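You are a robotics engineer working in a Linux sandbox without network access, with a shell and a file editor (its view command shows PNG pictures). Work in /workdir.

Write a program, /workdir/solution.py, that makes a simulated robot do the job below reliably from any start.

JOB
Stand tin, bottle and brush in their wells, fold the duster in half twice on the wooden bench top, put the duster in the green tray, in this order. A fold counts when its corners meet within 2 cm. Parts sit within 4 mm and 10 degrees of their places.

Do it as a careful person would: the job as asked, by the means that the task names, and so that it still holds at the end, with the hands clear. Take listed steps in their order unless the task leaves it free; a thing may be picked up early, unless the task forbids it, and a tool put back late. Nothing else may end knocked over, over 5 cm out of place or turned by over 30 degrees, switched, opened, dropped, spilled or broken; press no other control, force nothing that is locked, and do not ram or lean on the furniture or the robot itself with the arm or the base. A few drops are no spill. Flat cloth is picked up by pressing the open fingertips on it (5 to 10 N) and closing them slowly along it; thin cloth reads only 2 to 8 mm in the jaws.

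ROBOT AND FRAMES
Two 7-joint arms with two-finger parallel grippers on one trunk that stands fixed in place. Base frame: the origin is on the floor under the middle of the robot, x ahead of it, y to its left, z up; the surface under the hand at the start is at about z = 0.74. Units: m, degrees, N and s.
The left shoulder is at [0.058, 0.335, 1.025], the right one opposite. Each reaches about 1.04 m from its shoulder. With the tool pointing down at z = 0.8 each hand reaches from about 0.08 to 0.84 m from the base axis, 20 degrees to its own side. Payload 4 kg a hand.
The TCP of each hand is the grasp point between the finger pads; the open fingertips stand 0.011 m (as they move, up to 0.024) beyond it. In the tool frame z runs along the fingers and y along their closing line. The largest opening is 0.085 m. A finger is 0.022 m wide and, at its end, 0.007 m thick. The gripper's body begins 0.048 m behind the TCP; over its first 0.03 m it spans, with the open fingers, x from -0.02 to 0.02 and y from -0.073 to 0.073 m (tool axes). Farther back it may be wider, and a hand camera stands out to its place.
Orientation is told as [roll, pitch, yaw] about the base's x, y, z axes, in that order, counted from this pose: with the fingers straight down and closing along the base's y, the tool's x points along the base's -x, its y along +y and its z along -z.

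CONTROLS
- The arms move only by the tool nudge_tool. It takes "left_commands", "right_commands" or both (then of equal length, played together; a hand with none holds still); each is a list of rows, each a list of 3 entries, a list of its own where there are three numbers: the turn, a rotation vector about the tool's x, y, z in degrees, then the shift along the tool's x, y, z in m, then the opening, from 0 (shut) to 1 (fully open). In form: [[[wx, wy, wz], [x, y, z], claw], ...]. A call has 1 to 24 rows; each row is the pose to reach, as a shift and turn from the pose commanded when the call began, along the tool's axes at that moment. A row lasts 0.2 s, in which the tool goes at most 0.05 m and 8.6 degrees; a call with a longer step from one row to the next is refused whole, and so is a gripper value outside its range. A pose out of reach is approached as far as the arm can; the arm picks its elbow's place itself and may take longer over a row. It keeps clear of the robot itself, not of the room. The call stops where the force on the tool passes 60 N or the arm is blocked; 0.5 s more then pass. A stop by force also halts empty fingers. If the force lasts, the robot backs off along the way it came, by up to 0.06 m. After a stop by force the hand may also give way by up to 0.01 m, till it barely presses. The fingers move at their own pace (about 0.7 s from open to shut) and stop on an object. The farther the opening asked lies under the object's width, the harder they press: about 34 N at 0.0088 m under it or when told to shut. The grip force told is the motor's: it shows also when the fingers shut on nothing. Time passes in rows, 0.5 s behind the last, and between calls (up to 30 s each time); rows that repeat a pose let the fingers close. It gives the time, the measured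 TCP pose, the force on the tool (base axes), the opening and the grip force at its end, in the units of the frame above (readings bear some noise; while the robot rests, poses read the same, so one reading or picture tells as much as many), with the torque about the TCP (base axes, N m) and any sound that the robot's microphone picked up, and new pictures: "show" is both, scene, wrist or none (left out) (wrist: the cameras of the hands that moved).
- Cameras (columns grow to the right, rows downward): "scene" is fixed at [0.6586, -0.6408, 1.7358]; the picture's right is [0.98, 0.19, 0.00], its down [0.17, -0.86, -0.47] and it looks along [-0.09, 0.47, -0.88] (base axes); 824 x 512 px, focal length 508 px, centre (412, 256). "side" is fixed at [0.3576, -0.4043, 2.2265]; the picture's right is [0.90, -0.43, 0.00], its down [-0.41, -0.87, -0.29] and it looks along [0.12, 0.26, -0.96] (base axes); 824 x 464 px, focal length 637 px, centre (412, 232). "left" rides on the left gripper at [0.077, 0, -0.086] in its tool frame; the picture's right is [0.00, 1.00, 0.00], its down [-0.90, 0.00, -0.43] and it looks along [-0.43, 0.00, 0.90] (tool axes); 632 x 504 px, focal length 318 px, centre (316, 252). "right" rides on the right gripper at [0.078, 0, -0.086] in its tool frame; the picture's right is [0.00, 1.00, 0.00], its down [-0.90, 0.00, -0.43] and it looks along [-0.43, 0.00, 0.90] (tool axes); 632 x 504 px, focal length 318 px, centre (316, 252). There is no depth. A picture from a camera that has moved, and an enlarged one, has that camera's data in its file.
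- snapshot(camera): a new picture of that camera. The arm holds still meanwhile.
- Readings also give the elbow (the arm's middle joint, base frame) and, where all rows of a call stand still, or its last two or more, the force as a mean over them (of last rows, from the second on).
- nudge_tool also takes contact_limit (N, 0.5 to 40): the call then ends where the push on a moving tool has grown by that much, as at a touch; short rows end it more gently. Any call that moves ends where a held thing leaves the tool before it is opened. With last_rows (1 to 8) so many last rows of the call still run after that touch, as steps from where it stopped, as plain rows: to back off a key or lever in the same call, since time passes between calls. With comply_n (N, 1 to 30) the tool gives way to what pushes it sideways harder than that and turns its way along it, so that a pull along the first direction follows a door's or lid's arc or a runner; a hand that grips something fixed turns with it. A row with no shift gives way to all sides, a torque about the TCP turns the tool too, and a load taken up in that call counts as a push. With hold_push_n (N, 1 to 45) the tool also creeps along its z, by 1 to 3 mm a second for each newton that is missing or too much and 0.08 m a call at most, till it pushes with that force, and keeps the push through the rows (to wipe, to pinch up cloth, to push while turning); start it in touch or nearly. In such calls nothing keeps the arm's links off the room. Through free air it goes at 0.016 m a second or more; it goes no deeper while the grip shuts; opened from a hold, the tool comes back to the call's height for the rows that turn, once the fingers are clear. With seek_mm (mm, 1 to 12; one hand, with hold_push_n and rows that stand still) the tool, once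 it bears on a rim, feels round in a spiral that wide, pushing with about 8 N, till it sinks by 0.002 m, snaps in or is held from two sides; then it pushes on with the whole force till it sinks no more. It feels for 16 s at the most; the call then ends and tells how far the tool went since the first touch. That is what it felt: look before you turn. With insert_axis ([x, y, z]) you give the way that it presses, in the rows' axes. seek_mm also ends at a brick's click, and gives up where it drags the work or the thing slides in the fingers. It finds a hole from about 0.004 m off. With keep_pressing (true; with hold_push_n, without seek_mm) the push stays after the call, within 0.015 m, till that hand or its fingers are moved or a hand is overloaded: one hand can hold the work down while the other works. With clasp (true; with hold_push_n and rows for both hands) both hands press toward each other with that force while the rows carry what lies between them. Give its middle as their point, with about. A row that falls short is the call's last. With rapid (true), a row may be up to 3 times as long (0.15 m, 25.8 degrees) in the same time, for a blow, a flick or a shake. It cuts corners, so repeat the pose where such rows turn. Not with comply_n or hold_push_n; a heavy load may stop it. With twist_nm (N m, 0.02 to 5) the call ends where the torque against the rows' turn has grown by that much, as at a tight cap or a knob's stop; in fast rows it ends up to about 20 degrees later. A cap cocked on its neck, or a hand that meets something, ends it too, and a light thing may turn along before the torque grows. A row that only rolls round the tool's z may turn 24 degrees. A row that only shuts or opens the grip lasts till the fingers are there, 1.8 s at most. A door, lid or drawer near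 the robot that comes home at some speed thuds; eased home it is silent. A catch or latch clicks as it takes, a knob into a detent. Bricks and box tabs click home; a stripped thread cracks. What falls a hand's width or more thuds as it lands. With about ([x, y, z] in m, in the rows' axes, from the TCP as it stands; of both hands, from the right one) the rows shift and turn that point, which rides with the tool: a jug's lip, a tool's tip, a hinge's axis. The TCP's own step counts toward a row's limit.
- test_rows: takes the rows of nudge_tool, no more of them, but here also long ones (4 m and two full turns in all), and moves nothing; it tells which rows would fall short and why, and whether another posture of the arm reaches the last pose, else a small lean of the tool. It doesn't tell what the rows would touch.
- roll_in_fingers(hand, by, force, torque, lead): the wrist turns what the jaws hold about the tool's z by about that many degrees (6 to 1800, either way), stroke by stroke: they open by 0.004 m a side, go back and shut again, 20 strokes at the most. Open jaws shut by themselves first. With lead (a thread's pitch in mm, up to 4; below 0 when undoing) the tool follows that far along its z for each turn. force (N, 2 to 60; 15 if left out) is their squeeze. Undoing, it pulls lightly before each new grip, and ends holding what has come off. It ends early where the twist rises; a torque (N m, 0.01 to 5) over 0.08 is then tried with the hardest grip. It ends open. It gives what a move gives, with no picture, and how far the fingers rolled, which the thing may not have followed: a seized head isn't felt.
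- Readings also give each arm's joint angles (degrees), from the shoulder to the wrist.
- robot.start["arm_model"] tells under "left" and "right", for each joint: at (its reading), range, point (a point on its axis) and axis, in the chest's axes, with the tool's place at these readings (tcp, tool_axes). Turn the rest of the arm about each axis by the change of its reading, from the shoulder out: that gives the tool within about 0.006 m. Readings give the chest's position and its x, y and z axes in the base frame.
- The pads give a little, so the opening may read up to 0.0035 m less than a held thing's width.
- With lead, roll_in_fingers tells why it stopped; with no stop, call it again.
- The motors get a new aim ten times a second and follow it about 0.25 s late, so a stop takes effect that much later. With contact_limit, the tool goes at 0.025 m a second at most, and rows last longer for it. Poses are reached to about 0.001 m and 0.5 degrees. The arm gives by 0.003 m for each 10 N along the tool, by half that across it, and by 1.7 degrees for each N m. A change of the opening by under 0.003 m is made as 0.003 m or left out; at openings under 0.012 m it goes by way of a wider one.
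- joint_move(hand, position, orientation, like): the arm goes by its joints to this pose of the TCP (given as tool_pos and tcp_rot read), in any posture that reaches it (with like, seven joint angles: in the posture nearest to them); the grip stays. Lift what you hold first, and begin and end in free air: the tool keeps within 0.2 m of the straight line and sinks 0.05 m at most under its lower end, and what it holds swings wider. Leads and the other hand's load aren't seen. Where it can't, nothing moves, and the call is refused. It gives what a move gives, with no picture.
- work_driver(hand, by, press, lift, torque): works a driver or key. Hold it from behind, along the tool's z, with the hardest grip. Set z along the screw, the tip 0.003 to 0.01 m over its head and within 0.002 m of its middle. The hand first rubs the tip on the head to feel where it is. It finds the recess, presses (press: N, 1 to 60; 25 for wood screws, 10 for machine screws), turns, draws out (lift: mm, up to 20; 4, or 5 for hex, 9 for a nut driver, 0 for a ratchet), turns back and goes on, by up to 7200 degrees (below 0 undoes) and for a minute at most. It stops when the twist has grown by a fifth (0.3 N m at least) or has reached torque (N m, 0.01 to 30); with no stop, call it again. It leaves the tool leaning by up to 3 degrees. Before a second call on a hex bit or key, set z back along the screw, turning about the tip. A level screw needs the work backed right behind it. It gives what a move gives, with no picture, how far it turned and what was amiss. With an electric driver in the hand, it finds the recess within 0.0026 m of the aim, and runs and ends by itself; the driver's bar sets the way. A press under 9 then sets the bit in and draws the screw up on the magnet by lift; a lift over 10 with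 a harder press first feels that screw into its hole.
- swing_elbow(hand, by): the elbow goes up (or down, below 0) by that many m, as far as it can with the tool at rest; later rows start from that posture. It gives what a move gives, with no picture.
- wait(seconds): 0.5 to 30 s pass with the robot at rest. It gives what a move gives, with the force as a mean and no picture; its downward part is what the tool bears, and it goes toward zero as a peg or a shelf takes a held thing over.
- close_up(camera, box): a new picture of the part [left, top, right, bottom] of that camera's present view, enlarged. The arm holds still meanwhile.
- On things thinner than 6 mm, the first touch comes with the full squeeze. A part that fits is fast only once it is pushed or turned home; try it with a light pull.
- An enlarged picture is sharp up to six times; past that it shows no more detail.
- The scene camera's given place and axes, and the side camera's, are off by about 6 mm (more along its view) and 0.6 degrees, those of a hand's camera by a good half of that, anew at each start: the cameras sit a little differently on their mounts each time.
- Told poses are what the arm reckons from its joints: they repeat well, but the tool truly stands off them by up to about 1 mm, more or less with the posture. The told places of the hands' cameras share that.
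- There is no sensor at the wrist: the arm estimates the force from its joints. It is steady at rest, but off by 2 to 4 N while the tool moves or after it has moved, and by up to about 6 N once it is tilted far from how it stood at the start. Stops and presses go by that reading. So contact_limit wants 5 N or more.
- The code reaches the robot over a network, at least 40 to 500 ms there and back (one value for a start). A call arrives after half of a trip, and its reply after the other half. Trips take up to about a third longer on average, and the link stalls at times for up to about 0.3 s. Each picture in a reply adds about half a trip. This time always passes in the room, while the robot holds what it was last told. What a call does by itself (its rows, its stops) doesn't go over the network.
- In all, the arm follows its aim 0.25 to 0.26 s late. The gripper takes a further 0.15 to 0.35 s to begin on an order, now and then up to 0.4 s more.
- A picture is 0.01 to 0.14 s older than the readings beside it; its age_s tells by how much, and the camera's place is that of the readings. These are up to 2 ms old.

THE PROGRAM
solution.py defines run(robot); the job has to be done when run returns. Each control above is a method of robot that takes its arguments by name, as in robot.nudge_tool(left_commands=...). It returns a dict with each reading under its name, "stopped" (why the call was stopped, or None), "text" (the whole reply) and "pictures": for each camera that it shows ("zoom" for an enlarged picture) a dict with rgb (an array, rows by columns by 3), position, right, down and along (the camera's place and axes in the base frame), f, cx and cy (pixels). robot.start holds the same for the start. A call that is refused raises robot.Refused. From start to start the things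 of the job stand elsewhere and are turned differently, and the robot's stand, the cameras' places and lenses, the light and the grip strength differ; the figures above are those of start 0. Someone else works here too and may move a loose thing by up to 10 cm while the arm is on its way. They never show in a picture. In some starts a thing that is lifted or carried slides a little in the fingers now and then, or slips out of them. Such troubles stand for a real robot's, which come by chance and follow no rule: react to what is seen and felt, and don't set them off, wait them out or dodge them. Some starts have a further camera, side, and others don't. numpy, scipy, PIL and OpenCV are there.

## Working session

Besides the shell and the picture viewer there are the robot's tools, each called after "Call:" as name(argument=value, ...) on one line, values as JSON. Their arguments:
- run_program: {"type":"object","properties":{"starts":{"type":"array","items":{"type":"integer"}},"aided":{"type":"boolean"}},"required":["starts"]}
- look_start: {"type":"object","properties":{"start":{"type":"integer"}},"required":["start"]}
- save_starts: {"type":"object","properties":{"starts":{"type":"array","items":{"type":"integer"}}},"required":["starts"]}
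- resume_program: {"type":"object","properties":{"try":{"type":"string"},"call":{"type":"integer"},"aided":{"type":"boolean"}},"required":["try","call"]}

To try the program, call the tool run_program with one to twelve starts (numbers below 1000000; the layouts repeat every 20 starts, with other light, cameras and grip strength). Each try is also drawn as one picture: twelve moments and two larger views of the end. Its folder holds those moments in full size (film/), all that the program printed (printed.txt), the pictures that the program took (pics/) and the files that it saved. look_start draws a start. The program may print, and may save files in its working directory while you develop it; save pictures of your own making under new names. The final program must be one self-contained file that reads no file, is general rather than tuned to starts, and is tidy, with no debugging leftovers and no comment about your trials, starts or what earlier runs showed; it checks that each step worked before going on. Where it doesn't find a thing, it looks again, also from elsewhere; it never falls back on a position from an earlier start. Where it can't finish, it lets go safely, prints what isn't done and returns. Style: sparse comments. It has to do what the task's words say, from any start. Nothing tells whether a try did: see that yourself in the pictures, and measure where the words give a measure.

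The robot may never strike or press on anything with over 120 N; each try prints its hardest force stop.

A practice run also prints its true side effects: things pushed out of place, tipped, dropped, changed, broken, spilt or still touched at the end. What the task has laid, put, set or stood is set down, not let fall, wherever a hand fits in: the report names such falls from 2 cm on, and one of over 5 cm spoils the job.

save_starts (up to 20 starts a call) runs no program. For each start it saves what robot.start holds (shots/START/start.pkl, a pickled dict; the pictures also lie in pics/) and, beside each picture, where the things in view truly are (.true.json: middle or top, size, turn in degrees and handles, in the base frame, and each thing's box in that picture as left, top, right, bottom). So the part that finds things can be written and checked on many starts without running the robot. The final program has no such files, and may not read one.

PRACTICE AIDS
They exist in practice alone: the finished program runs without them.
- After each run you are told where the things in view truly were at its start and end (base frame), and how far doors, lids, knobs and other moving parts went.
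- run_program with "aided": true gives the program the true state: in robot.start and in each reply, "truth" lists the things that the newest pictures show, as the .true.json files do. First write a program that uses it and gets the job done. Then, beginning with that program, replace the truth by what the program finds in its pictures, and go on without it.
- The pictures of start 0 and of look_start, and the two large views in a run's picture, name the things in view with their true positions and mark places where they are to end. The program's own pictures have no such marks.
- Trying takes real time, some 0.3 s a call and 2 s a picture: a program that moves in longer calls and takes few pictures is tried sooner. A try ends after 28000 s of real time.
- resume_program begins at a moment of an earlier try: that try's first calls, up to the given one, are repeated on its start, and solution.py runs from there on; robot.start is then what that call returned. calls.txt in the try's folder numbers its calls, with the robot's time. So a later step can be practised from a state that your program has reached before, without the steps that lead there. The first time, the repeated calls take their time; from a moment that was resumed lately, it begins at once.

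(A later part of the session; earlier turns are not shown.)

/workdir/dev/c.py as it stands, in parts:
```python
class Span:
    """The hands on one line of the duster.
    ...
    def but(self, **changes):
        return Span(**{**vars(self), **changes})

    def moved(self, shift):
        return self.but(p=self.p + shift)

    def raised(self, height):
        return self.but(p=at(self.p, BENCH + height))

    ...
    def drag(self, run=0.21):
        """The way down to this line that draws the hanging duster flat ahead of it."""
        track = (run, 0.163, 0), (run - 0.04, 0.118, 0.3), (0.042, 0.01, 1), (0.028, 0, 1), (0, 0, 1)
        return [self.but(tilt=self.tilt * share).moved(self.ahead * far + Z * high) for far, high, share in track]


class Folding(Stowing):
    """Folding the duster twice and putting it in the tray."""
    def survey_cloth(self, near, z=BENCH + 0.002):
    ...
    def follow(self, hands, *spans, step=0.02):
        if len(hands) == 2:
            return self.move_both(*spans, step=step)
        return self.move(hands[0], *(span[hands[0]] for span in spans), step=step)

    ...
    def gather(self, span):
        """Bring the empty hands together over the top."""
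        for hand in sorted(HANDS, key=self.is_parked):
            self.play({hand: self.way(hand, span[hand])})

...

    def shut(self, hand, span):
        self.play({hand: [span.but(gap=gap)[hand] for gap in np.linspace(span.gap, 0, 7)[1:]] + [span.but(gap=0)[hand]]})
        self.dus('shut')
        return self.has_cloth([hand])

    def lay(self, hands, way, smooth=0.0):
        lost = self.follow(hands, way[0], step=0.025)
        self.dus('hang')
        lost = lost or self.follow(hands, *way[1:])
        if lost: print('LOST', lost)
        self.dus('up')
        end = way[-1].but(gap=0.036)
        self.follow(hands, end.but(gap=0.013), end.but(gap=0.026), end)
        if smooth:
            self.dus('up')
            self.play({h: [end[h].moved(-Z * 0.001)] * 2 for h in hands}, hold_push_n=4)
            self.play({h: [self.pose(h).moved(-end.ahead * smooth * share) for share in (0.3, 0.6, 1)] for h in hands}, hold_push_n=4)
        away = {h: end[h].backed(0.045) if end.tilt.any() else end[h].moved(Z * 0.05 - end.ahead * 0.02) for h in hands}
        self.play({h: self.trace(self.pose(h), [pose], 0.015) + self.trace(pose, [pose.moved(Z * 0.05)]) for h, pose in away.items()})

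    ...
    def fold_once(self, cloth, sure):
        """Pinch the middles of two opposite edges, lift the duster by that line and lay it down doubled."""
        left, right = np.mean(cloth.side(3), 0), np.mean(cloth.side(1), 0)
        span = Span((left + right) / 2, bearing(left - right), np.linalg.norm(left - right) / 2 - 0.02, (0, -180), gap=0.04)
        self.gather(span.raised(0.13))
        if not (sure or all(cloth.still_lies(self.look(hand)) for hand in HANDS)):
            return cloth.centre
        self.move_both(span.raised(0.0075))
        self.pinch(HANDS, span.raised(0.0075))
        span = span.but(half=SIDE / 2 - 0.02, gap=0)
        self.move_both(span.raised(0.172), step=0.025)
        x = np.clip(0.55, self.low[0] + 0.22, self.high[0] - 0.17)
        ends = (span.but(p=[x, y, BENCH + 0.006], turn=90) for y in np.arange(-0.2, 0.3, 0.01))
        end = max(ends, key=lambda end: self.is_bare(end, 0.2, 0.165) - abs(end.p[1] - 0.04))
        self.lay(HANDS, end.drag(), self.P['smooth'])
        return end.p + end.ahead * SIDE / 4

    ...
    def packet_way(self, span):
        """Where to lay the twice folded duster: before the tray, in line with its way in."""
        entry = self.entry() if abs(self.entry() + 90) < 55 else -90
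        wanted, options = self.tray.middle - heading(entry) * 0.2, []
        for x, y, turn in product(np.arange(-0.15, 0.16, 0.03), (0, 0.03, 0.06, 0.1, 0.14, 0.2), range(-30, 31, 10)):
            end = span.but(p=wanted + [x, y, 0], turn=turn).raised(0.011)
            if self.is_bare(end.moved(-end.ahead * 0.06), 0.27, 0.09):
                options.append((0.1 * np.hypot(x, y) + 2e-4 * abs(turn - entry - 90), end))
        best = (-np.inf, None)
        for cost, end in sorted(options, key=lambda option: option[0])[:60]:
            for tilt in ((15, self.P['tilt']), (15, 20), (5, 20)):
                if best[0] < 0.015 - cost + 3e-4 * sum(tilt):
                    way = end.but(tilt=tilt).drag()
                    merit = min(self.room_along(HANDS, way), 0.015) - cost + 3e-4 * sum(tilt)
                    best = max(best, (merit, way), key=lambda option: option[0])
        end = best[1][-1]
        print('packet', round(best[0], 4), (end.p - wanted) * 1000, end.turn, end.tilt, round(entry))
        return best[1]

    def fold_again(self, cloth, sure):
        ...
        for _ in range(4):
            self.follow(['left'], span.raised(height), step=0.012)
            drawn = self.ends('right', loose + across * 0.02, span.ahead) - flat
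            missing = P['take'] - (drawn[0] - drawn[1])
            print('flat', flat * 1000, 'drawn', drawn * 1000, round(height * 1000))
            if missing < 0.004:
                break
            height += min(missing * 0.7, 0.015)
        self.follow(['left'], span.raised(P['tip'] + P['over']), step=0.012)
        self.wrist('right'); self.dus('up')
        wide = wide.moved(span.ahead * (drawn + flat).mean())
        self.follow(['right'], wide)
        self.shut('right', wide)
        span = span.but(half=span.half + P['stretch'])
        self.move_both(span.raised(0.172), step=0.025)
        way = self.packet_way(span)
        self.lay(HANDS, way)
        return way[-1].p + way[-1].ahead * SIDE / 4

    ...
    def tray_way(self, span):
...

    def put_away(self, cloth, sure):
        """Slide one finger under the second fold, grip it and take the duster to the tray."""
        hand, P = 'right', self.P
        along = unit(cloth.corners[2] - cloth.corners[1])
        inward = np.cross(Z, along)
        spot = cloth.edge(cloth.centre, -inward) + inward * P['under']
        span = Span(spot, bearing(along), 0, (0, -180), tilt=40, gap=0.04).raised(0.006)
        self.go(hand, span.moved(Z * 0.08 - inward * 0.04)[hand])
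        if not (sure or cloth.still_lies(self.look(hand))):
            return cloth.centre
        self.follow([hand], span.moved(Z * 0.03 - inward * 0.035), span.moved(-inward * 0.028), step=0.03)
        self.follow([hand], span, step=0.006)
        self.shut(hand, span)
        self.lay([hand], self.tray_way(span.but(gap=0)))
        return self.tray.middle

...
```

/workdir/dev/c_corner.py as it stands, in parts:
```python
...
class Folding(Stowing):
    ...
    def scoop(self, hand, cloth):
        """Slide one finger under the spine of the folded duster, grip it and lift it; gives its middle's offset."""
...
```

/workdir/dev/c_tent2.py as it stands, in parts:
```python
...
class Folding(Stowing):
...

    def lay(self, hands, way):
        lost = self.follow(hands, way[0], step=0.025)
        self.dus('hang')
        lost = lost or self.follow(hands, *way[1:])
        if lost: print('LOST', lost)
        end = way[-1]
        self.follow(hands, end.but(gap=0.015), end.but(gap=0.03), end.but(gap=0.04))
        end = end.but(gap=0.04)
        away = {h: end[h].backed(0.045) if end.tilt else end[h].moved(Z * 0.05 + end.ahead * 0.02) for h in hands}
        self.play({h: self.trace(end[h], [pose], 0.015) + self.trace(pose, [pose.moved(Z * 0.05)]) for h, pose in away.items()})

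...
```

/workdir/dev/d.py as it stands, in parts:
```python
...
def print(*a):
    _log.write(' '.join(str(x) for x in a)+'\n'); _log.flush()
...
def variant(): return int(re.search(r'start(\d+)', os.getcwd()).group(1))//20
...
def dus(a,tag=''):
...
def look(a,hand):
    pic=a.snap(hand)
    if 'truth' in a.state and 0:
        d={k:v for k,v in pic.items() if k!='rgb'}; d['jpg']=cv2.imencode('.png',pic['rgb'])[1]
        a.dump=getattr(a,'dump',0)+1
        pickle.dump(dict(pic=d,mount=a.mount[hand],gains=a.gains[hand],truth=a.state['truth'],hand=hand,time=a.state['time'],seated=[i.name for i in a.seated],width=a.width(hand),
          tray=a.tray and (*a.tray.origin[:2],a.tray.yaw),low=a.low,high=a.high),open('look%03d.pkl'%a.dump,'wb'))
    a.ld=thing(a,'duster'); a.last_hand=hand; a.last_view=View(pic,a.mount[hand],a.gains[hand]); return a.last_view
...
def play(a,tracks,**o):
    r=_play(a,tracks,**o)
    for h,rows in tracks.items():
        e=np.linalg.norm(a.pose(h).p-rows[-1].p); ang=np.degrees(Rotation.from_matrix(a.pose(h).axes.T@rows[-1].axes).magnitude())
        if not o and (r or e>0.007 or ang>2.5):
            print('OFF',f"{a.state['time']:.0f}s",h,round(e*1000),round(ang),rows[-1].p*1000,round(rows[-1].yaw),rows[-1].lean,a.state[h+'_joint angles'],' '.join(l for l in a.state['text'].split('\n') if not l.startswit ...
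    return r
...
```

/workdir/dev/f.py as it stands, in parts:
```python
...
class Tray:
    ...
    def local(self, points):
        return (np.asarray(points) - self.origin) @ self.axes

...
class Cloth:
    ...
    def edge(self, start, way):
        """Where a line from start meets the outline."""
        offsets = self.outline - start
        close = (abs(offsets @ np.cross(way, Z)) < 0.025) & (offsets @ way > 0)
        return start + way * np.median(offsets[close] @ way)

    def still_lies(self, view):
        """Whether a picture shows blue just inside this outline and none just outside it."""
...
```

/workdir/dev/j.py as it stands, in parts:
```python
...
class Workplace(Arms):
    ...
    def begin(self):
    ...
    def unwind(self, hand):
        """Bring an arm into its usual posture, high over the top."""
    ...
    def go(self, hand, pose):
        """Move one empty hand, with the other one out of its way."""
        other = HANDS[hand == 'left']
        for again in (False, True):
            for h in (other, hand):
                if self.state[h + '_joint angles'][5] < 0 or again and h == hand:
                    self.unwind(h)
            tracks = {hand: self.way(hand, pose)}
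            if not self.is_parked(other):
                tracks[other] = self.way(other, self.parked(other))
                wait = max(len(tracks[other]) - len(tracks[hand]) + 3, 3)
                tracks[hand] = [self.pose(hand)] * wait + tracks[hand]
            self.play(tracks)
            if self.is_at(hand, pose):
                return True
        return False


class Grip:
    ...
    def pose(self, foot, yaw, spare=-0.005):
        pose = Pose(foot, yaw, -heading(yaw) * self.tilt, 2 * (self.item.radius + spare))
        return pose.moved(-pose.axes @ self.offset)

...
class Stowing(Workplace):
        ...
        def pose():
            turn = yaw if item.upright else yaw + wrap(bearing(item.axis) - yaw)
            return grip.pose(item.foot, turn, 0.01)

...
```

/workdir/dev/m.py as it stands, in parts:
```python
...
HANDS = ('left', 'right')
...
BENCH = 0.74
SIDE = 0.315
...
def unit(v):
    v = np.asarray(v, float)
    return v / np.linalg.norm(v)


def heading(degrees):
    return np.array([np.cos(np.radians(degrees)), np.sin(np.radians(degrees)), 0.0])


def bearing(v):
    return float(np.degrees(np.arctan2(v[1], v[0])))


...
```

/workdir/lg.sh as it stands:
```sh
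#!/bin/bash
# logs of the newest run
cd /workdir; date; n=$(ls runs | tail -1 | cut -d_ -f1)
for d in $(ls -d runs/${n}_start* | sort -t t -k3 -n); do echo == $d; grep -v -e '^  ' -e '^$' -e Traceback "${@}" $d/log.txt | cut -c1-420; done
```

```bash
cd /workdir && cp dev/c.py dev/c_tent3.py && python3 - <<'E'
import re
s=open('dev/c.py').read()
s=s.replace('''    def lay(self, hands, way, smooth=0.0):''','''    def lay(self, hands, way):''')
a=s.index("        if smooth:"); b=s.index("        away = {h:")
s=s[:a]+s[b:]
s=s.replace("        if lost: print('LOST', lost)\n        self.dus('up')\n","        if lost: print('LOST', lost)\n")
s=s.replace("/ 2 - 0.02, (0, -180), gap=0.04)\n        self.gather(span.raised(0.13))","/ 2 - 0.02, (self.P['psi'], self.P['psi'] - 180), gap=0.04)\n        self.gather(span.raised(0.13))")
s=s.replace("span = span.but(half=SIDE / 2 - 0.02, gap=0)","span = span.but(half=SIDE / 2 - 0.02, gap=0, yaws=(0, -180))")
s=s.replace("self.lay(HANDS, end.drag(), self.P['smooth'])","self.lay(HANDS, end.but(tilt=self.P['tilt1']).drag())")
s=s.replace("heading(entry) * 0.2, []","heading(entry) * 0.25, []")
s=s.replace('''    def shut(self, hand, span):
        self.play({hand: [span.but(gap=gap)[hand] for gap in np.linspace(span.gap, 0, 7)[1:]] + [span.but(gap=0)[hand]]})''','''    def shut(self, hand, span, sink=0.0):
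        shares = np.r_[np.linspace(0, 1, 7)[1:], 1]
        self.play({hand: [span.but(gap=span.gap * (1 - share)).moved(-Z * sink * share)[hand] for share in shares]})''')
s=s.replace("self.shut('right', wide)","self.shut('right', wide, P['sink'])")
s=s.replace("span.raised(P['tip'] + P['over'])","span.raised(P['tip'] + P['over'] - P['sink'])")
a=s.index("    def put_away(")
s=s[:a]+'''    def scoop(self, cloth, sure):
        """Slide one finger under the second fold and grip it."""
        hand, P = 'right', self.P
        along = unit(cloth.corners[2] - cloth.corners[1])
        inward = np.cross(Z, along)
        spot = cloth.edge(cloth.centre, -inward) + inward * P['under']
        span = Span(spot, bearing(along), 0, (0, -180), tilt=40, gap=0.04).raised(0.006)
        self.go(hand, span.moved(Z * 0.08 - inward * 0.04)[hand])
        if not (sure or cloth.still_lies(self.look(hand))):
            return None
        self.follow([hand], span.moved(Z * 0.03 - inward * 0.035), span.moved(-inward * 0.028), step=0.03)
        self.follow([hand], span, step=0.006)
        self.shut(hand, span)
        return span.but(gap=0)

    def straighten(self, cloth, sure):
        span = self.scoop(cloth, sure)
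        end = span.moved(-span.ahead * 0.06).raised(0.009)
        self.lay(['right'], [span.moved(-span.ahead * 0.01).raised(0.015), end])
        return end.p + end.ahead * SIDE / 4

    def put_away(self, cloth, sure):
        self.lay(['right'], self.tray_way(self.scoop(cloth, sure)))
        return self.tray.middle

    def duster(self):
        spot = self.cloth.centre if self.cloth else None
        for step, z in ((self.fold_once, 0.002), (self.fold_again, 0.002), (self.straighten, 0.005), (self.put_away, 0.005)):
            spot = step(self.survey_cloth(spot, BENCH + z), True)
        cloth = self.survey_cloth(spot, BENCH + 0.009)
        print('in tray', self.tray.local(cloth.corners)[:, :2].ravel() * 1000)
'''
s=s.replace("        self.dus('hang')\n","        if len(hands) == 2: self.dus('hang')\n")
open('dev/c.py','w').write(s)
s=open('dev/j.py').read()
s=s.replace('''            for h in (other, hand):
                if self.state[h + '_joint angles'][5] < 0 or again and h == hand:
                    self.unwind(h)
''','''            for h in (other, hand):
                twisted = self.state[h + '_joint angles'][5] < 0 and np.linalg.norm(self.pose(h).lean) < 20
                if twisted or again and h == hand:
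                    self.unwind(h)
''')
open('dev/j.py','w').write(s)
E
cat > dev/r5.py <<'E'
def run(robot):
    a=Folding(robot); k=variant()%6
    a.P=dict(in0=0.022,stretch=0.001,tilt=35,take=0.044,tip=0.018,over=0.002,under=0.013,high=0.045,psi=0,tilt1=0,sink=0)
    V=[{},dict(psi=10),dict(psi=-10),dict(tilt1=14,tip=0.022,take=0.048),dict(tip=0.026,sink=0.012,take=0.046),dict(tip=0.022,in0=0.035)][k]; a.P.update(V); print(V)
    try:
        a.begin()
        a.duster()
    except Exception: print(traceback.format_exc())
E
./mk.sh dev/m.py dev/v.py dev/f.py dev/j.py dev/c.py dev/d.py dev/r5.py; python3 mont.py 3 600 runs/030_start52/pics/*zoom* 2>&1 | tail -1; ls runs/030_start52/pics
```

```text
AttributeError: 'NoneType' object has no attribute 'shape'
000_left.json
000_left.png
000_right.json
000_right.png
000_scene.json
000_scene.png
000_side.json
000_side.png
003_left.json
003_left.png
004_right.json
004_right.png
007_left.json
007_left.png
027_left.json
027_left.png
032_right.json
032_right.png
038_right.json
038_right.png
040_right.json
040_right.png
043_zoom.json
043_zoom.png
058_left.json
058_left.png
059_zoom.json
059_zoom.png
072_right.json
072_right.png
073_zoom.json
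073_zoom.png
```

Call:
run_program(starts=[19,39,59,79,99,119], aided=true)

```text
start 19: the program ran to its end; ended at 139 s after 64 calls; force stops 0; side effects: none; picture: runs/031_start19/film.png
truly, at the start (base frame, m): green tray middle [0.517, -0.289, 0.752], turned 8.0 degrees; polish tin middle [0.737, 0.274, 0.758], turned -163.0 degrees; oil bottle middle [0.587, 0.302, 0.789], turned 70.0 degrees; track brush middle [0.746, 0.182, 0.783], turned 177.0 degrees; duster middle [0.524, 0.049, 0.742], its own corners [[0.355, 0.195, 0.741], [0.376, -0.117, 0.741], [0.694, -0.093, 0.742], [0.669, 0.204, 0.741]], 98% lying open; wooden bench top top [0.562, -0.025, 0.74], turned 90.0 degrees; green tray top [0.478, -0.295, 0.744], turned 8.0 degrees; guide block middle [0.545, 0.455, 0.751], turned -90.0 degrees; rivet carton middle [0.56, -0.51, 0.748], turned 0.0 degrees; guide block middle [0.615, 0.455, 0.751], turned -90.0 degrees; roller carton middle [0.425, -0.51, 0.75], turned 0.0 degrees; sash stile middle [0.615, 0.53, 0.8], turned -180.0 degrees
truly, at the end (base frame, m): green tray middle [0.517, -0.289, 0.752], turned 8.0 degrees; polish tin middle [0.737, 0.274, 0.758], turned -163.0 degrees; oil bottle middle [0.587, 0.302, 0.789], turned 70.0 degrees; track brush middle [0.746, 0.182, 0.783], turned 177.0 degrees; duster middle [0.477, -0.298, 0.748], its own corners [[0.385, -0.256, 0.748], [0.394, -0.225, 0.745], [0.4, -0.22, 0.747], [0.406, -0.219, 0.75]], 28% lying open; wooden bench top top [0.562, -0.025, 0.74], turned 90.0 degrees; green tray top [0.478, -0.295, 0.744], turned 8.0 degrees; dust seal middle [0.44, 0.625, 0.752], turned -90.0 degrees; sash roller middle [0.52, 0.54, 0.758], turned -90.0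 degrees; sash roller middle [0.52, 0.625, 0.758], turned -90.0 degrees; guide block middle [0.545, 0.455, 0.751], turned -90.0 degrees; sash stile middle [0.615, 0.53, 0.8], turned -180.0 degrees; sash stile middle [0.615, 0.615, 0.8], turned -180.0 degrees; roller rail middle [0.405, 0.825, 0.762], turned -90.0 degrees; guide block middle [0.615, 0.455, 0.751], turned -90.0 degrees; roller carton middle [0.425, -0.51, 0.75], turned 0.0 degrees
truly, parts that move: brown card box right front ear turns from 90 (shut) to 0 (open) degrees: -0 at the start, -0 to -0 on the way, -0 at the end; brown card box inner wall turns from 90 (shut) to 0 (open) degrees: -0 at the start, -0 to -0 on the way, -0 at the end; brown card box wall top turns from 90 (shut) to 0 (open) degrees: -0 at the start, -0 to -0 on the way, -0 at the end; brown card box front wall turns from 90 (shut) to 0 (open) degrees: -0 at the start, -0 to -0 on the way, -0 at the end; brown card box right side turns from 90 (shut) to 0 (open) degrees: 0 at the start, 0 to 0 on the way, 0 at the end; brown card box left front ear turns from 90 (shut) to 0 (open) degrees: -0 at the start, -0 to -0 on the way, -0 at the end

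start 39: the program ran to its end; ended at 130 s after 64 calls; force stops 0; side effects: none; picture: runs/031_start39/film.png
truly, at the start (base frame, m): green tray middle [0.517, -0.289, 0.752], turned 8.0 degrees; polish tin middle [0.737, 0.274, 0.758], turned -163.0 degrees; oil bottle middle [0.587, 0.302, 0.789], turned 70.0 degrees; track brush middle [0.746, 0.182, 0.783], turned 177.0 degrees; duster middle [0.524, 0.049, 0.742], its own corners [[0.355, 0.195, 0.741], [0.376, -0.117, 0.741], [0.694, -0.093, 0.742], [0.669, 0.204, 0.741]], 98% lying open; wooden bench top top [0.562, -0.025, 0.74], turned 90.0 degrees; green tray top [0.478, -0.295, 0.744], turned 8.0 degrees; guide block middle [0.545, 0.455, 0.751], turned -90.0 degrees; guide block middle [0.615, 0.455, 0.751], turned -90.0 degrees; sash stile middle [0.615, 0.53, 0.8], turned -180.0 degrees; sash roller middle [0.52, 0.54, 0.758], turned -90.0 degrees; rivet carton middle [0.56, -0.51, 0.748], turned 0.0 degrees; roller carton middle [0.425, -0.51, 0.75], turned 0.0 degrees
truly, at the end (base frame, m): green tray middle [0.517, -0.289, 0.752], turned 8.0 degrees; polish tin middle [0.737, 0.274, 0.758], turned -163.0 degrees; oil bottle middle [0.587, 0.302, 0.789], turned 70.0 degrees; track brush middle [0.746, 0.182, 0.783], turned 177.0 degrees; duster middle [0.485, -0.286, 0.752], its own corners [[0.42, -0.226, 0.757], [0.379, -0.254, 0.745], [0.428, -0.202, 0.763], [0.466, -0.181, 0.785]], 30% lying open; wooden bench top top [0.562, -0.025, 0.74], turned 90.0 degrees; green tray top [0.478, -0.295, 0.744], turned 8.0 degrees; dust seal middle [0.44, 0.625, 0.752], turned -90.0 degrees; sash roller middle [0.52, 0.54, 0.758], turned -90.0 degrees; sash roller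 middle [0.52, 0.625, 0.758], turned -90.0 degrees; guide block middle [0.545, 0.455, 0.751], turned -90.0 degrees; sash stile middle [0.615, 0.53, 0.8], turned -180.0 degrees; sash stile middle [0.615, 0.615, 0.8], turned -180.0 degrees; roller rail middle [0.405, 0.825, 0.762], turned -90.0 degrees; guide block middle [0.615, 0.455, 0.751], turned -90.0 degrees; roller carton middle [0.425, -0.51, 0.75], turned 0.0 degrees
truly, parts that move: brown card box right front ear turns from 90 (shut) to 0 (open) degrees: -0 at the start, -0 to -0 on the way, -0 at the end; brown card box inner wall turns from 90 (shut) to 0 (open) degrees: -0 at the start, -0 to -0 on the way, -0 at the end; brown card box wall top turns from 90 (shut) to 0 (open) degrees: -0 at the start, -0 to -0 on the way, -0 at the end; brown card box front wall turns from 90 (shut) to 0 (open) degrees: -0 at the start, -0 to -0 on the way, -0 at the end; brown card box right side turns from 90 (shut) to 0 (open) degrees: 0 at the start, 0 to 0 on the way, 0 at the end; brown card box left front ear turns from 90 (shut) to 0 (open) degrees: -0 at the start, -0 to -0 on the way, -0 at the end

start 59: the program ran to its end; ended at 145 s after 64 calls; force stops 0; side effects: none; picture: runs/031_start59/film.png
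truly, at the start (base frame, m): green tray middle [0.517, -0.289, 0.752], turned 8.0 degrees; polish tin middle [0.737, 0.274, 0.758], turned -163.0 degrees; oil bottle middle [0.587, 0.302, 0.789], turned 70.0 degrees; track brush middle [0.746, 0.182, 0.783], turned 177.0 degrees; duster middle [0.524, 0.049, 0.742], its own corners [[0.355, 0.195, 0.741], [0.376, -0.117, 0.741], [0.694, -0.093, 0.742], [0.669, 0.204, 0.741]], 98% lying open; wooden bench top top [0.562, -0.025, 0.74], turned 90.0 degrees; green tray top [0.478, -0.295, 0.744], turned 8.0 degrees; guide block middle [0.545, 0.455, 0.751], turned -90.0 degrees; guide block middle [0.615, 0.455, 0.751], turned -90.0 degrees; sash stile middle [0.615, 0.53, 0.8], turned -180.0 degrees; sash roller middle [0.52, 0.54, 0.758], turned -90.0 degrees; rivet carton middle [0.56, -0.51, 0.748], turned 0.0 degrees; roller carton middle [0.425, -0.51, 0.75], turned 0.0 degrees; sash stile middle [0.615, 0.615, 0.8], turned -180.0 degrees
truly, at the end (base frame, m): green tray middle [0.517, -0.289, 0.752], turned 8.0 degrees; polish tin middle [0.737, 0.274, 0.758], turned -163.0 degrees; oil bottle middle [0.587, 0.302, 0.789], turned 70.0 degrees; track brush middle [0.746, 0.182, 0.783], turned 177.0 degrees; duster middle [0.483, -0.29, 0.748], its own corners [[0.409, -0.214, 0.75], [0.396, -0.234, 0.745], [0.4, -0.228, 0.748], [0.43, -0.202, 0.762]], 28% lying open; wooden bench top top [0.562, -0.025, 0.74], turned 90.0 degrees; green tray top [0.478, -0.295, 0.744], turned 8.0 degrees; dust seal middle [0.44, 0.625, 0.752], turned -90.0 degrees; sash roller middle [0.52, 0.54, 0.758], turned -90.0 degrees; sash roller middle [0.52, 0.625, 0.758], turned -90.0 degrees; guide block middle [0.545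, 0.455, 0.751], turned -90.0 degrees; sash stile middle [0.615, 0.53, 0.8], turned -180.0 degrees; sash stile middle [0.615, 0.615, 0.8], turned -180.0 degrees; roller rail middle [0.405, 0.825, 0.762], turned -90.0 degrees; guide block middle [0.615, 0.455, 0.751], turned -90.0 degrees; roller carton middle [0.425, -0.51, 0.75], turned 0.0 degrees
truly, parts that move: brown card box right front ear turns from 90 (shut) to 0 (open) degrees: -0 at the start, -0 to -0 on the way, -0 at the end; brown card box inner wall turns from 90 (shut) to 0 (open) degrees: -0 at the start, -0 to -0 on the way, -0 at the end; brown card box wall top turns from 90 (shut) to 0 (open) degrees: -0 at the start, -0 to -0 on the way, -0 at the end; brown card box front wall turns from 90 (shut) to 0 (open) degrees: -0 at the start, -0 to -0 on the way, -0 at the end; brown card box right side turns from 90 (shut) to 0 (open) degrees: 0 at the start, 0 to 0 on the way, 0 at the end; brown card box left front ear turns from 90 (shut) to 0 (open) degrees: -0 at the start, -0 to -0 on the way, -0 at the end

start 79: the program ran to its end; ended at 155 s after 64 calls; force stops 0; side effects: none; picture: runs/031_start79/film.png
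truly, at the start (base frame, m): green tray middle [0.517, -0.289, 0.752], turned 8.0 degrees; polish tin middle [0.737, 0.274, 0.758], turned -163.0 degrees; oil bottle middle [0.587, 0.302, 0.789], turned 70.0 degrees; track brush middle [0.746, 0.182, 0.783], turned 177.0 degrees; duster middle [0.524, 0.049, 0.742], its own corners [[0.355, 0.195, 0.741], [0.376, -0.117, 0.741], [0.694, -0.093, 0.742], [0.669, 0.204, 0.741]], 98% lying open; wooden bench top top [0.562, -0.025, 0.74], turned 90.0 degrees; green tray top [0.478, -0.295, 0.744], turned 8.0 degrees; rivet carton middle [0.56, -0.51, 0.748], turned 0.0 degrees; roller carton middle [0.425, -0.51, 0.75], turned 0.0 degrees; guide block middle [0.545, 0.455, 0.751], turned -90.0 degrees
truly, at the end (base frame, m): green tray middle [0.517, -0.289, 0.752], turned 8.0 degrees; polish tin middle [0.737, 0.274, 0.758], turned -163.0 degrees; oil bottle middle [0.587, 0.302, 0.789], turned 70.0 degrees; track brush middle [0.746, 0.182, 0.783], turned 177.0 degrees; duster middle [0.472, -0.295, 0.748], its own corners [[0.379, -0.247, 0.745], [0.389, -0.228, 0.745], [0.393, -0.222, 0.749], [0.399, -0.222, 0.75]], 27% lying open; wooden bench top top [0.562, -0.025, 0.74], turned 90.0 degrees; green tray top [0.478, -0.295, 0.744], turned 8.0 degrees; dust seal middle [0.44, 0.625, 0.752], turned -90.0 degrees; sash roller middle [0.52, 0.54, 0.758], turned -90.0 degrees; sash roller middle [0.52, 0.625, 0.758], turned -90.0 degrees; guide block middle [0.545, 0.455, 0.751], turned -90.0 degrees; sash stile middle [0.615, 0.53, 0.8], turned -180.0 degrees; sash stile middle [0.615, 0.615, 0.8], turned -180.0 degrees; guide block middle [0.615, 0.455, 0.751], turned -90.0 degrees; roller carton middle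 [0.425, -0.51, 0.75], turned 0.0 degrees; rivet carton middle [0.56, -0.51, 0.748], turned 0.0 degrees
truly, parts that move: brown card box right front ear turns from 90 (shut) to 0 (open) degrees: -0 at the start, -0 to -0 on the way, -0 at the end; brown card box inner wall turns from 90 (shut) to 0 (open) degrees: -0 at the start, -0 to -0 on the way, -0 at the end; brown card box wall top turns from 90 (shut) to 0 (open) degrees: -0 at the start, -0 to -0 on the way, -0 at the end; brown card box front wall turns from 90 (shut) to 0 (open) degrees: -0 at the start, -0 to -0 on the way, -0 at the end; brown card box right side turns from 90 (shut) to 0 (open) degrees: 0 at the start, 0 to 0 on the way, 0 at the end; brown card box left front ear turns from 90 (shut) to 0 (open) degrees: -0 at the start, -0 to -0 on the way, -0 at the end

start 99: the program ran to its end; ended at 151 s after 64 calls; force stops 0; side effects: none; picture: runs/031_start99/film.png
truly, at the start (base frame, m): green tray middle [0.517, -0.289, 0.752], turned 8.0 degrees; polish tin middle [0.737, 0.274, 0.758], turned -163.0 degrees; oil bottle middle [0.587, 0.302, 0.789], turned 70.0 degrees; track brush middle [0.746, 0.182, 0.783], turned 177.0 degrees; duster middle [0.524, 0.049, 0.742], its own corners [[0.355, 0.195, 0.741], [0.376, -0.117, 0.741], [0.694, -0.093, 0.742], [0.669, 0.204, 0.741]], 98% lying open; wooden bench top top [0.562, -0.025, 0.74], turned 90.0 degrees; green tray top [0.478, -0.295, 0.744], turned 8.0 degrees; guide block middle [0.545, 0.455, 0.751], turned -90.0 degrees; guide block middle [0.615, 0.455, 0.751], turned -90.0 degrees; sash stile middle [0.615, 0.53, 0.8], turned -180.0 degrees; sash roller middle [0.52, 0.54, 0.758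], turned -90.0 degrees; rivet carton middle [0.56, -0.51, 0.748], turned 0.0 degrees; roller carton middle [0.425, -0.51, 0.75], turned 0.0 degrees
truly, at the end (base frame, m): green tray middle [0.517, -0.289, 0.752], turned 8.0 degrees; polish tin middle [0.737, 0.274, 0.758], turned -163.0 degrees; oil bottle middle [0.587, 0.302, 0.789], turned 70.0 degrees; track brush middle [0.746, 0.182, 0.783], turned 177.0 degrees; duster middle [0.481, -0.29, 0.747], its own corners [[0.406, -0.216, 0.75], [0.399, -0.226, 0.745], [0.405, -0.211, 0.747], [0.412, -0.212, 0.749]], 27% lying open; wooden bench top top [0.562, -0.025, 0.74], turned 90.0 degrees; green tray top [0.478, -0.295, 0.744], turned 8.0 degrees; dust seal middle [0.44, 0.625, 0.752], turned -90.0 degrees; sash roller middle [0.52, 0.54, 0.758], turned -90.0 degrees; sash roller middle [0.52, 0.625, 0.758], turned -90.0 degrees; guide block middle [0.545, 0.455, 0.751], turned -90.0 degrees; sash stile middle [0.615, 0.53, 0.8], turned -180.0 degrees; sash stile middle [0.615, 0.615, 0.8], turned -180.0 degrees; roller rail middle [0.405, 0.825, 0.762], turned -90.0 degrees; guide block middle [0.615, 0.455, 0.751], turned -90.0 degrees; roller carton middle [0.425, -0.51, 0.75], turned 0.0 degrees
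truly, parts that move: brown card box right front ear turns from 90 (shut) to 0 (open) degrees: -0 at the start, -0 to -0 on the way, -0 at the end; brown card box inner wall turns from 90 (shut) to 0 (open) degrees: -0 at the start, -0 to -0 on the way, -0 at the end; brown card box wall top turns from 90 (shut) to 0 (open) degrees: -0 at the start, -0 to -0 on the way, -0 at the end; brown card box front wall turns from 90 (shut) to 0 (open) degrees: -0 at the start, -0 to -0 on the way, -0 at the end; brown card box right side turns from 90 (shut) to 0 (open) degrees: 0 at the start, 0 to 0 on the way, 0 at the end; brown card box left front ear turns from 90 (shut) to 0 (open) degrees: -0 at the start, -0 to -0 on the way, -0 at the end

start 119: the program ran to its end; ended at 149 s after 64 calls; force stops 0; side effects: none; picture: runs/031_start119/film.png
truly, at the start (base frame, m): green tray middle [0.517, -0.289, 0.752], turned 8.0 degrees; polish tin middle [0.737, 0.274, 0.758], turned -163.0 degrees; oil bottle middle [0.587, 0.302, 0.789], turned 70.0 degrees; track brush middle [0.746, 0.182, 0.783], turned 177.0 degrees; duster middle [0.524, 0.049, 0.742], its own corners [[0.355, 0.195, 0.741], [0.376, -0.117, 0.741], [0.694, -0.093, 0.742], [0.669, 0.204, 0.741]], 98% lying open; wooden bench top top [0.562, -0.025, 0.74], turned 90.0 degrees; green tray top [0.478, -0.295, 0.744], turned 8.0 degrees; guide block middle [0.545, 0.455, 0.751], turned -90.0 degrees; guide block middle [0.615, 0.455, 0.751], turned -90.0 degrees; sash stile middle [0.615, 0.53, 0.8], turned -180.0 degrees; sash roller middle [0.52, 0.54, 0.758], turned -90.0 degrees
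truly, at the end (base frame, m): green tray middle [0.517, -0.289, 0.752], turned 8.0 degrees; polish tin middle [0.737, 0.274, 0.758], turned -163.0 degrees; oil bottle middle [0.587, 0.302, 0.789], turned 70.0 degrees; track brush middle [0.746, 0.182, 0.783], turned 177.0 degrees; duster middle [0.475, -0.288, 0.747], its own corners [[0.393, -0.219, 0.75], [0.388, -0.229, 0.745], [0.39, -0.22, 0.746], [0.396, -0.219, 0.749]], 26% lying open; wooden bench top top [0.562, -0.025, 0.74], turned 90.0 degrees; green tray top [0.478, -0.295, 0.744], turned 8.0 degrees; dust seal middle [0.44, 0.625, 0.752], turned -90.0 degrees; sash roller middle [0.52, 0.54, 0.758], turned -90.0 degrees; sash roller middle [0.52, 0.625, 0.758], turned -90.0 degrees; guide block middle [0.545, 0.455, 0.751], turned -90.0 degrees; sash stile middle [0.615, 0.53, 0.8], turned -180.0 degrees; sash stile middle [0.615, 0.615, 0.8], turned -180.0 degrees; roller rail middle [0.405, 0.825, 0.762], turned -90.0 degrees; guide block middle [0.615, 0.455, 0.751], turned -90.0 degrees; roller carton middle [0.425, -0.51, 0.75], turned 0.0 degrees
truly, parts that move: brown card box right front ear turns from 90 (shut) to 0 (open) degrees: -0 at the start, -0 to -0 on the way, -0 at the end; brown card box inner wall turns from 90 (shut) to 0 (open) degrees: -0 at the start, -0 to -0 on the way, -0 at the end; brown card box wall top turns from 90 (shut) to 0 (open) degrees: -0 at the start, -0 to -0 on the way, -0 at the end; brown card box front wall turns from 90 (shut) to 0 (open) degrees: -0 at the start, -0 to -0 on the way, -0 at the end; brown card box right side turns from 90 (shut) to 0 (open) degrees: 0 at the start, 0 to 0 on the way, 0 at the end; brown card box left front ear turns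 from 90 (shut) to 0 (open) degrees: -0 at the start, -0 to -0 on the way, -0 at the end
```

```bash
cd /workdir && ./lg.sh -e '^tray way' -e '^packet'
```

```text
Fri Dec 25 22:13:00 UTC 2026
== runs/031_start19
{}
12s seen [322.7 310.5] 0.95 yaw3 top22
26s pinch w2.3/2.3
31s hang w2.3/2.3 top184 0-3(-7 6 -2) 1-2(-11 1 0) len 319 314
43s seen [159.1 321.5] 0.98 yaw0 top11 0-3(-10 2 1) 1-2(-4 2 1) len 318 318
57s pinch w3.1/59.3
flat [-161.  158.] drawn [ 18. -18.] 60
flat [-161.  158.] drawn [ 21. -22.] 66
61s up w3.1/59.3 top40 0-3(-7 3 1) 1-2(-4 1 1) len 280 278
71s shut w3.1/3.1
76s hang w3.1/3.1 top193 MAX 38 0-3(-15 0 12) 1-2(-10 -13 17) 3-2(4 19 2)
87s seen [160.2 168.9] 0.94 yaw11 top26 MAX 26 0-3(-13 -12 3) 1-2(-7 -22 -1) 3-2(3 2 3)
unwind right [8.5, 11.7, 57.3, 107.7, 169.2, -66.2, -147.1]
111s shut w85.3/10.4
118s seen [161.5 173.4] 0.92 yaw10 top30 MAX 29 0-3(-14 -25 2) 1-2(-7 -20 -2) 3-2(4 0 3)
127s shut w85.3/2.9
139s seen [169.8 177.9] 0.88 yaw4 top27 MAX 43 0-3(-21 -37 -2) 1-2(-6 -5 -2) 3-2(6 1 3)
in tray [-104.7   85.  -117.3  -90.9   33.2  -85.5   45.1   69.7]
== runs/031_start39
{'psi': 10}
12s seen [323.3 309.7] 0.95 yaw3 top22
27s pinch w2.4/2.4
31s hang w2.4/2.4 top183 0-3(-13 14 -2) 1-2(-6 7 -2) len 318 311
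43s seen [158.3 324. ] 0.97 yaw-0 top14 0-3(-8 8 1) 1-2(-8 7 1) len 318 317
56s pinch w2.4/60.8
flat [-165.  159.] drawn [ 15. -17.] 60
flat [-165.  159.] drawn [ 34. -22.] 68
60s up w2.4/60.8 top39 0-3(-3 5 2) 1-2(-8 6 1) len 282 283
64s shut w2.4/0.0
68s hang w2.4/0.0 top189 MAX 72 0-3(4 -7 1) 1-2(-57 44 0) 3-2(0 67 0)
79s seen [166.6 201.5] 0.79 yaw-18 top42 MAX 115 0-3(-49 -24 13) 1-2(-62 25 0) 3-2(31 93 0)
unwind right [7.9, 12.1, 57.0, 107.1, 169.1, -67.0, -147.1]
103s shut w85.2/2.8
111s seen [180.4 212.1] 0.75 yaw-16 top35 MAX 127 0-3(-58 -36 26) 1-2(-88 -5 0) 3-2(29 45 1)
119s shut w85.2/2.4
129s seen [178.1 217.6] 0.78 yaw2 top45 MAX 120 0-3(-46 -45 -28) 1-2(-49 -52 -18) 3-2(38 21 22)
in tray [ -79.9  100.2 -117.6  -83.4   22.7  -82.5   50.8   94.9]
== runs/031_start59
{'psi': -10}
12s seen [323.6 310.7] 0.95 yaw3 top22
27s pinch w2.3/2.3
31s hang w2.3/2.3 top184 0-3(-10 -1 -3) 1-2(-8 -4 1) len 318 315
43s seen [159.2 322.6] 0.97 yaw-0 top13 0-3(-8 -1 1) 1-2(-5 -3 1) len 319 317
56s pinch w7.3/59.3
flat [-160.  161.] drawn [14. -8.] 60
flat [-160.  161.] drawn [ 41. -49.] 75
61s up w2.9/59.3 top40 0-3(-5 -1 2) 1-2(1 1 2) len 284 286
79s shut w2.9/3.6
83s hang w2.9/3.6 top187 MAX 63 0-3(-9 0 8) 1-2(-3 -7 9) 3-2(26 32 -31)
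94s seen [175.8 180.8] 0.87 yaw3 top19 MAX 59 0-3(-11 -7 1) 1-2(-3 -17 -2) 3-2(24 36 -2)
unwind right [9.5, 12.8, 59.6, 107.5, 167.9, -66.8, -145.5]
118s shut w85.3/2.1
125s seen [171.1 181.8] 0.86 yaw4 top18 MAX 58 0-3(-12 -17 1) 1-2(-3 -15 -2) 3-2(24 36 -2)
133s shut w85.3/2.9
145s seen [173.3 177.2] 0.89 yaw3 top22 MAX 50 0-3(-21 -12 -12) 1-2(-4 -6 -3) 3-2(30 26 14)
in tray [ -95.8   91.2 -115.7  -71.    33.9  -80.7   61.4   73.9]
== runs/031_start79
{'tilt1': 14, 'tip': 0.022, 'take': 0.048}
12s seen [322.6 309.2] 0.95 yaw3 top22
33s pinch w2.3/2.3
37s hang w2.3/2.3 top184 0-3(-9 6 -2) 1-2(-9 2 1) len 319 315
49s seen [158.  319.6] 0.98 yaw0 top6 0-3(-8 4 1) 1-2(-2 1 1) len 319 316
64s pinch w3.2/59.2
flat [-158.  161.] drawn [ 22. -20.] 60
flat [-158.  161.] drawn [ 24. -23.] 64
69s up w3.2/59.2 top43 0-3(-6 3 1) 1-2(-2 2 1) len 277 276
84s shut w3.2/4.0
88s hang w3.2/4.0 top189 MAX 24 0-3(-12 2 8) 1-2(-9 -17 9) 3-2(4 1 -1)
100s seen [161.6 160.6] 0.96 yaw7 top26 MAX 22 0-3(-11 -3 0) 1-2(-7 -16 -2) 3-2(6 1 1)
unwind right [12.8, 12.8, 63.4, 107.7, 167.3, -66.9, -144.8]
125s shut w85.3/3.6
133s seen [159.3 168.9] 0.94 yaw8 top29 MAX 20 0-3(-12 -11 -1) 1-2(-7 -16 -3) 3-2(6 -1 2)
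143s shut w85.3/7.6
155s seen [170.3 166.8] 0.92 yaw5 top24 MAX 32 0-3(-20 -25 -5) 1-2(-4 -6 -4) 3-2(6 0 1)
in tray [-112.8   84.6 -121.1  -80.7   30.9  -83.6   39.2   71.5]
== runs/031_start99
{'tip': 0.026, 'sink': 0.012, 'take': 0.046}
13s seen [322.  308.8] 0.96 yaw3 top22
34s pinch w2.4/2.4
39s hang w2.4/2.4 top184 0-3(-11 6 0) 1-2(-11 2 0) len 319 315
51s seen [158.9 319.8] 0.97 yaw0 top8 0-3(-7 3 1) 1-2(-3 2 1) len 319 318
70s pinch w6.8/60.4
flat [-160.  160.] drawn [ 17. -20.] 60
flat [-160.  160.] drawn [ 23. -27.] 66
75s up w3.6/60.4 top41 0-3(-5 4 1) 1-2(-3 2 1) len 274 272
79s shut w3.6/4.8
84s hang w3.6/4.4 top197 MAX 31 0-3(-2 3 7) 1-2(-8 -23 19) 3-2(3 0 5)
97s seen [165.4 162.3] 0.93 yaw11 top28 MAX 36 0-3(-5 -3 0) 1-2(-4 -36 0) 3-2(5 -1 2)
unwind right [-2.0, 10.2, 44.1, 107.2, 172.2, -66.0, -151.0]
121s shut w85.2/3.6
129s seen [165.6 165.3] 0.92 yaw10 top28 MAX 33 0-3(-5 -4 1) 1-2(-4 -32 0) 3-2(7 -1 2)
138s shut w85.2/6.0
150s seen [167.6 165.9] 0.93 yaw0 top20 MAX 20 0-3(-6 -4 1) 1-2(-6 -15 -2) 3-2(7 -1 2)
in tray [-100.9   91.2 -117.3  -69.    33.4  -85.5   58.7   70.1]
== runs/031_start119
{'tip': 0.022, 'in0': 0.035}
12s seen [322.  308.3] 0.95 yaw3 top22
28s pinch w2.5/2.5
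32s hang w2.5/2.5 top184 0-3(-13 5 -2) 1-2(-12 2 0) len 318 315
45s seen [159.  319.8] 0.98 yaw-0 top10 0-3(-7 4 1) 1-2(-4 2 1) len 319 317
63s pinch w6.0/60.0
flat [-158.  160.] drawn [ 18. -20.] 60
flat [-158.  160.] drawn [ 22. -24.] 64
67s up w4.0/60.0 top42 0-3(-6 3 2) 1-2(-4 2 1) len 283 282
81s shut w4.0/4.5
85s hang w4.0/4.5 top189 MAX 24 0-3(-5 0 4) 1-2(-8 -14 9) 3-2(4 5 1)
97s seen [162.9 161.4] 0.94 yaw10 top18 MAX 22 0-3(-5 -3 1) 1-2(-4 -18 -1) 3-2(5 2 3)
unwind right [-2.2, 9.8, 43.8, 107.3, 172.3, -65.8, -151.2]
120s shut w85.3/4.0
128s seen [163.8 161.5] 0.94 yaw10 top17 MAX 21 0-3(-4 -2 1) 1-2(-3 -17 -1) 3-2(6 1 3)
136s shut w85.3/4.0
148s seen [162.9 161.8] 0.96 yaw6 top20 MAX 13 0-3(-3 0 1) 1-2(-2 -9 -1) 3-2(6 1 3)
in tray [-114.3   87.  -118.6  -71.7   37.   -74.5   43.1   81.7]
```

```bash
cd /workdir && grep -n -A42 "def fold_again" dev/c_corner.py | cut -c1-200; ls runs | cut -d_ -f1 | uniq -c | tr '\n' ' '; for n in 025 026 027 028 029; do for d in runs/${n}_*; do echo "$d $(head -1 $d/log.txt | cut -c1-60) | $(grep -h 'seen.*MAX' $d/log.txt | head -1 | cut -c1-130)"; done; done
```

```text
130:    def fold_again(self, cloth):
131-        """Pinch the middle of the first fold, lift the duster by it and lay it down doubled again."""
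132-        crease = np.mean(cloth.side(2), 0)
133-        far = np.cross(unit(cloth.corners[3] - cloth.corners[2]), Z)
134-        gap = self.P['gap']
135-        spot = at(crease - far * self.P['inset'], BENCH + reach(gap) + 0.008)
136-        hand = 'left'
137-        seed = Pose(spot, easy_yaw(hand, spot, bearing(far) + 180), gap=gap)
138-        self.go(hand, seed.moved(Z * 0.09))
139-        if not cloth.still_lies(self.look(hand)):
140-            return False
141-        self.move(hand, seed)
142-        self.pinch({hand: seed}, self.P['push'])
143-        _, laying = self.bench_laying(hand, at([0.56, 0.0], BENCH))
144-        now, lean = self.pose(hand), far * self.P['pitch']
145-        self.move(hand, now.but(p=at(now.p - far * 0.03, BENCH + 0.1), lean=lean / 2),
146-                  now.but(p=at(now.p - far * 0.08, BENCH + 0.26), lean=lean), step=0.02)
147-        self.lay(hand, laying)
148-        self.spine = laying
149-        return True
150-
151-    def scoop(self, hand, cloth):
152-        """Slide one finger under the spine of the folded duster, grip it and lift it; gives its middle's offset."""
153-        ends = min((cloth.side(i) for i in range(4)), key=lambda s: (s[0] + s[1]) @ self.spine.inward)
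154-        along = unit(ends[1] - ends[0])
155-        inward, middle = np.cross(Z, along), np.mean(ends, 0)
156-        yaw = easy_yaw(hand, middle, bearing(inward) + 90)
157-        tip = at(middle - along * 0.02 + inward * 0.009, BENCH + 0.006)
158-        pose = tip_pose(tip, inward, 40, 0.04, yaw)
159-        self.go(hand, pose.moved(Z * 0.08 - inward * 0.04))
160-        if not cloth.still_lies(self.look(hand)):
161-            return None
162-        self.move(hand, pose.moved(Z * 0.03 - inward * 0.03), pose.moved(-inward * 0.025), step=0.03)
163-        self.move(hand, pose, step=0.006)
164-        rows = [tip_pose(tip, inward, 40, gap, yaw).but(gap=gap - 0.005) for gap in np.linspace(0.04, 0.005, 8)]
165-        self.play({hand: rows + [tip_pose(tip + Z * 0.001, inward, 40, 0.004, yaw).but(gap=0)] * 4})
166-        self.dus('scoop')
167-        self.move(hand, Pose(at(pose.p + inward * 0.09, BENCH + 0.21), yaw, gap=0), step=0.02)
168-        return 0.02
169-
170-    def duster(self):
171-        cloth = self.survey_cloth(self.cloth.centre if self.cloth else None)
172-        while not self.fold_once(cloth):
      1 002       1 003       4 004       6 005       6 006       3 007       1 008       1 009       1 010       1 011       6 012       6 013       6 014       6 015       6 016       6 018       4 019       8 020       1 021       1 022       1 023       1 024      12 025       6 026       6 027       6 028       6 029       6 030       6 031 runs/025_start140 iron 0.007 | 
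runs/025_start153 iron 0.007 | 
runs/025_start170 iron 0.004 | 
runs/025_start175 iron 0.004 | 
runs/025_start176 iron 0.004 | 
runs/025_start181 iron 0 | 
runs/025_start182 iron 0 | 
runs/025_start183 iron 0 | 
runs/025_start184 iron 0 | 
runs/025_start207 iron 0.007 | 
runs/025_start208 iron 0.007 | 
runs/025_start209 iron 0.007 | 
runs/026_start112 {'shift': 0.0, 'skew': 0, 'in0': 0.009, 'in1': 0.012, 'splay | 118s seen [182.7 172.6] 0.84 yaw-14 top27 MAX 64 0-3(-6 19 0) 1-2(-33 55 0) 3-2(-10 28 0)
runs/026_start12 {'shift': 0.0075, 'skew': 0, 'in0': 0.013, 'in1': 0.012, 'sp | 100s seen [176.8 173.5] 0.86 yaw-5 top32 MAX 77 0-3(16 -25 -1) 1-2(-32 -4 0) 3-2(18 -18 1)
runs/026_start32 {'shift': 0.0075, 'skew': 0, 'in0': 0.013, 'in1': 0.012, 'sp | 104s seen [165.7 170.6] 0.91 yaw-8 top30 MAX 46 0-3(1 -28 11) 1-2(1 -11 2) 3-2(26 -6 3)
runs/026_start52 {'shift': 0.01, 'skew': 0, 'in0': 0.014, 'in1': 0.012, 'spla | 107s seen [171.5 132.6] 0.79 yaw-11 top40 MAX 80 0-3(9 -11 0) 1-2(10 24 1) 3-2(-10 79 1)
runs/026_start72 {'shift': 0.005, 'skew': 0, 'in0': 0.011, 'in1': 0.012, 'spl | 90s seen [176.2 158.3] 0.92 yaw-5 top23 MAX 56 0-3(15 -25 1) 1-2(-28 7 0) 3-2(3 1 2)
runs/026_start92 {'shift': 0.0075, 'skew': 0, 'in0': 0.013, 'in1': 0.012, 'sp | 
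runs/027_start119 {'mode': 'tent', 'lift': 0.07, 'pull': 0.0, 'follow': 0.01,  | 101s seen [165.3 158.7] 0.89 yaw2 top31 MAX 38 0-3(1 14 -1) 1-2(-16 -34 0) 3-2(-13 -14 2)
runs/027_start19 {} | 93s seen [175.8 169. ] 0.86 yaw-3 top19 MAX 50 0-3(0 5 1) 1-2(-15 -11 -5) 3-2(-25 33 -5)
runs/027_start39 {'peel': 0.028, 'in0': 0.018, 'tilt': 0} | 100s seen [188.6 186.5] 0.79 yaw-10 top28 MAX 98 0-3(-38 88 -3) 1-2(-28 36 0) 3-2(60 -7 3)
runs/027_start59 {'mode': 'tent', 'in0': 0.022, 'gap': 0.07} | 108s seen [172.9 172.7] 0.92 yaw-3 top37 MAX 51 0-3(-14 46 -3) 1-2(-7 22 -2) 3-2(22 -20 2)
runs/027_start79 {'mode': 'tent', 'lift': 0.05, 'pull': 0.025, 'follow': 0.02 | 109s seen [177.4 169.3] 0.83 yaw4 top31 MAX 44 0-3(4 14 0) 1-2(-42 14 0) 3-2(-37 12 2)
runs/027_start99 {'mode': 'rock', 'peel': 0.018} | 108s seen [186.7 170.3] 0.84 yaw-3 top18 MAX 54 0-3(-1 12 1) 1-2(-38 39 0) 3-2(-29 28 2)
runs/028_start119 {'fgap': 0.04, 'lift': 0.075, 'tip': 0.018, 'stretch': 0.002 | 114s seen [162.4 157.9] 0.96 yaw1 top17 MAX 17 0-3(-3 3 2) 1-2(-17 4 -1) 3-2(-1 -2 2)
runs/028_start19 {} | 100s seen [161.2 159.3] 0.96 yaw-4 top17 MAX 16 0-3(0 5 1) 1-2(-13 0 -1) 3-2(0 -8 3)
runs/028_start39 {'tip': 0.014, 'over': 0.01} | 97s seen [192.5 175.6] 0.80 yaw-5 top38 MAX 86 0-3(-24 80 -20) 1-2(-10 70 0) 3-2(15 -4 21)
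runs/028_start59 {'lift': 0.075, 'tip': 0.016} | 110s seen [179.1 164.2] 0.87 yaw-7 top30 MAX 50 0-3(11 0 0) 1-2(-38 33 0) 3-2(-29 24 0)
runs/028_start79 {'fgap': 0.05, 'lift': 0.065, 'tip': 0.014} | 112s seen [161.4 163.2] 0.95 yaw-0 top21 MAX 20 0-3(-4 5 2) 1-2(-18 8 0) 3-2(-1 -3 3)
runs/028_start99 {'fgap': 0.06, 'lift': 0.06, 'tip': 0.012, 'stretch': 0.002} | 100s seen [165.6 166.8] 0.92 yaw-8 top18 MAX 28 0-3(-6 9 2) 1-2(-18 5 -1) 3-2(2 -15 2)
runs/029_start112 {'lift': 0.09, 'tip': 0.012, 'over': 0.003, 'tilt': 30, 'und | 119s seen [172.9 180.6] 0.85 yaw3 top27 MAX 53 0-3(-18 -13 0) 1-2(-12 -5 0) 3-2(24 34 0)
runs/029_start12 {} | 88s seen [162.  161.1] 0.95 yaw-3 top32 MAX 20 0-3(-7 -14 -1) 1-2(-17 -9 1) 3-2(-5 7 -2)
runs/029_start32 {'tip': 0.016, 'over': 0} | 90s seen [163.9 161.5] 0.94 yaw-5 top24 MAX 16 0-3(-8 -8 0) 1-2(-9 -7 6) 3-2(-2 6 -1)
runs/029_start52 {'lift': 0.09, 'tip': 0.012, 'over': 0.03} | 98s seen [175.3 176. ] 0.85 yaw5 top28 MAX 54 0-3(-24 -18 0) 1-2(-9 -2 1) 3-2(28 38 0)
runs/029_start72 {'hands': ('left', 'right')} | 86s seen [161.  162.8] 0.94 yaw7 top22 MAX 49 0-3(0 6 1) 1-2(-48 2 0) 3-2(0 -5 2)
runs/029_start92 {'lift': 0.065, 'tilt': 30, 'under': 0.014} | 98s seen [216.7 203.4] 0.67 yaw7 top43 MAX 171 0-3(-6 -151 0) 1-2(-61 -134 0) 3-2(-87 8 0)
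```

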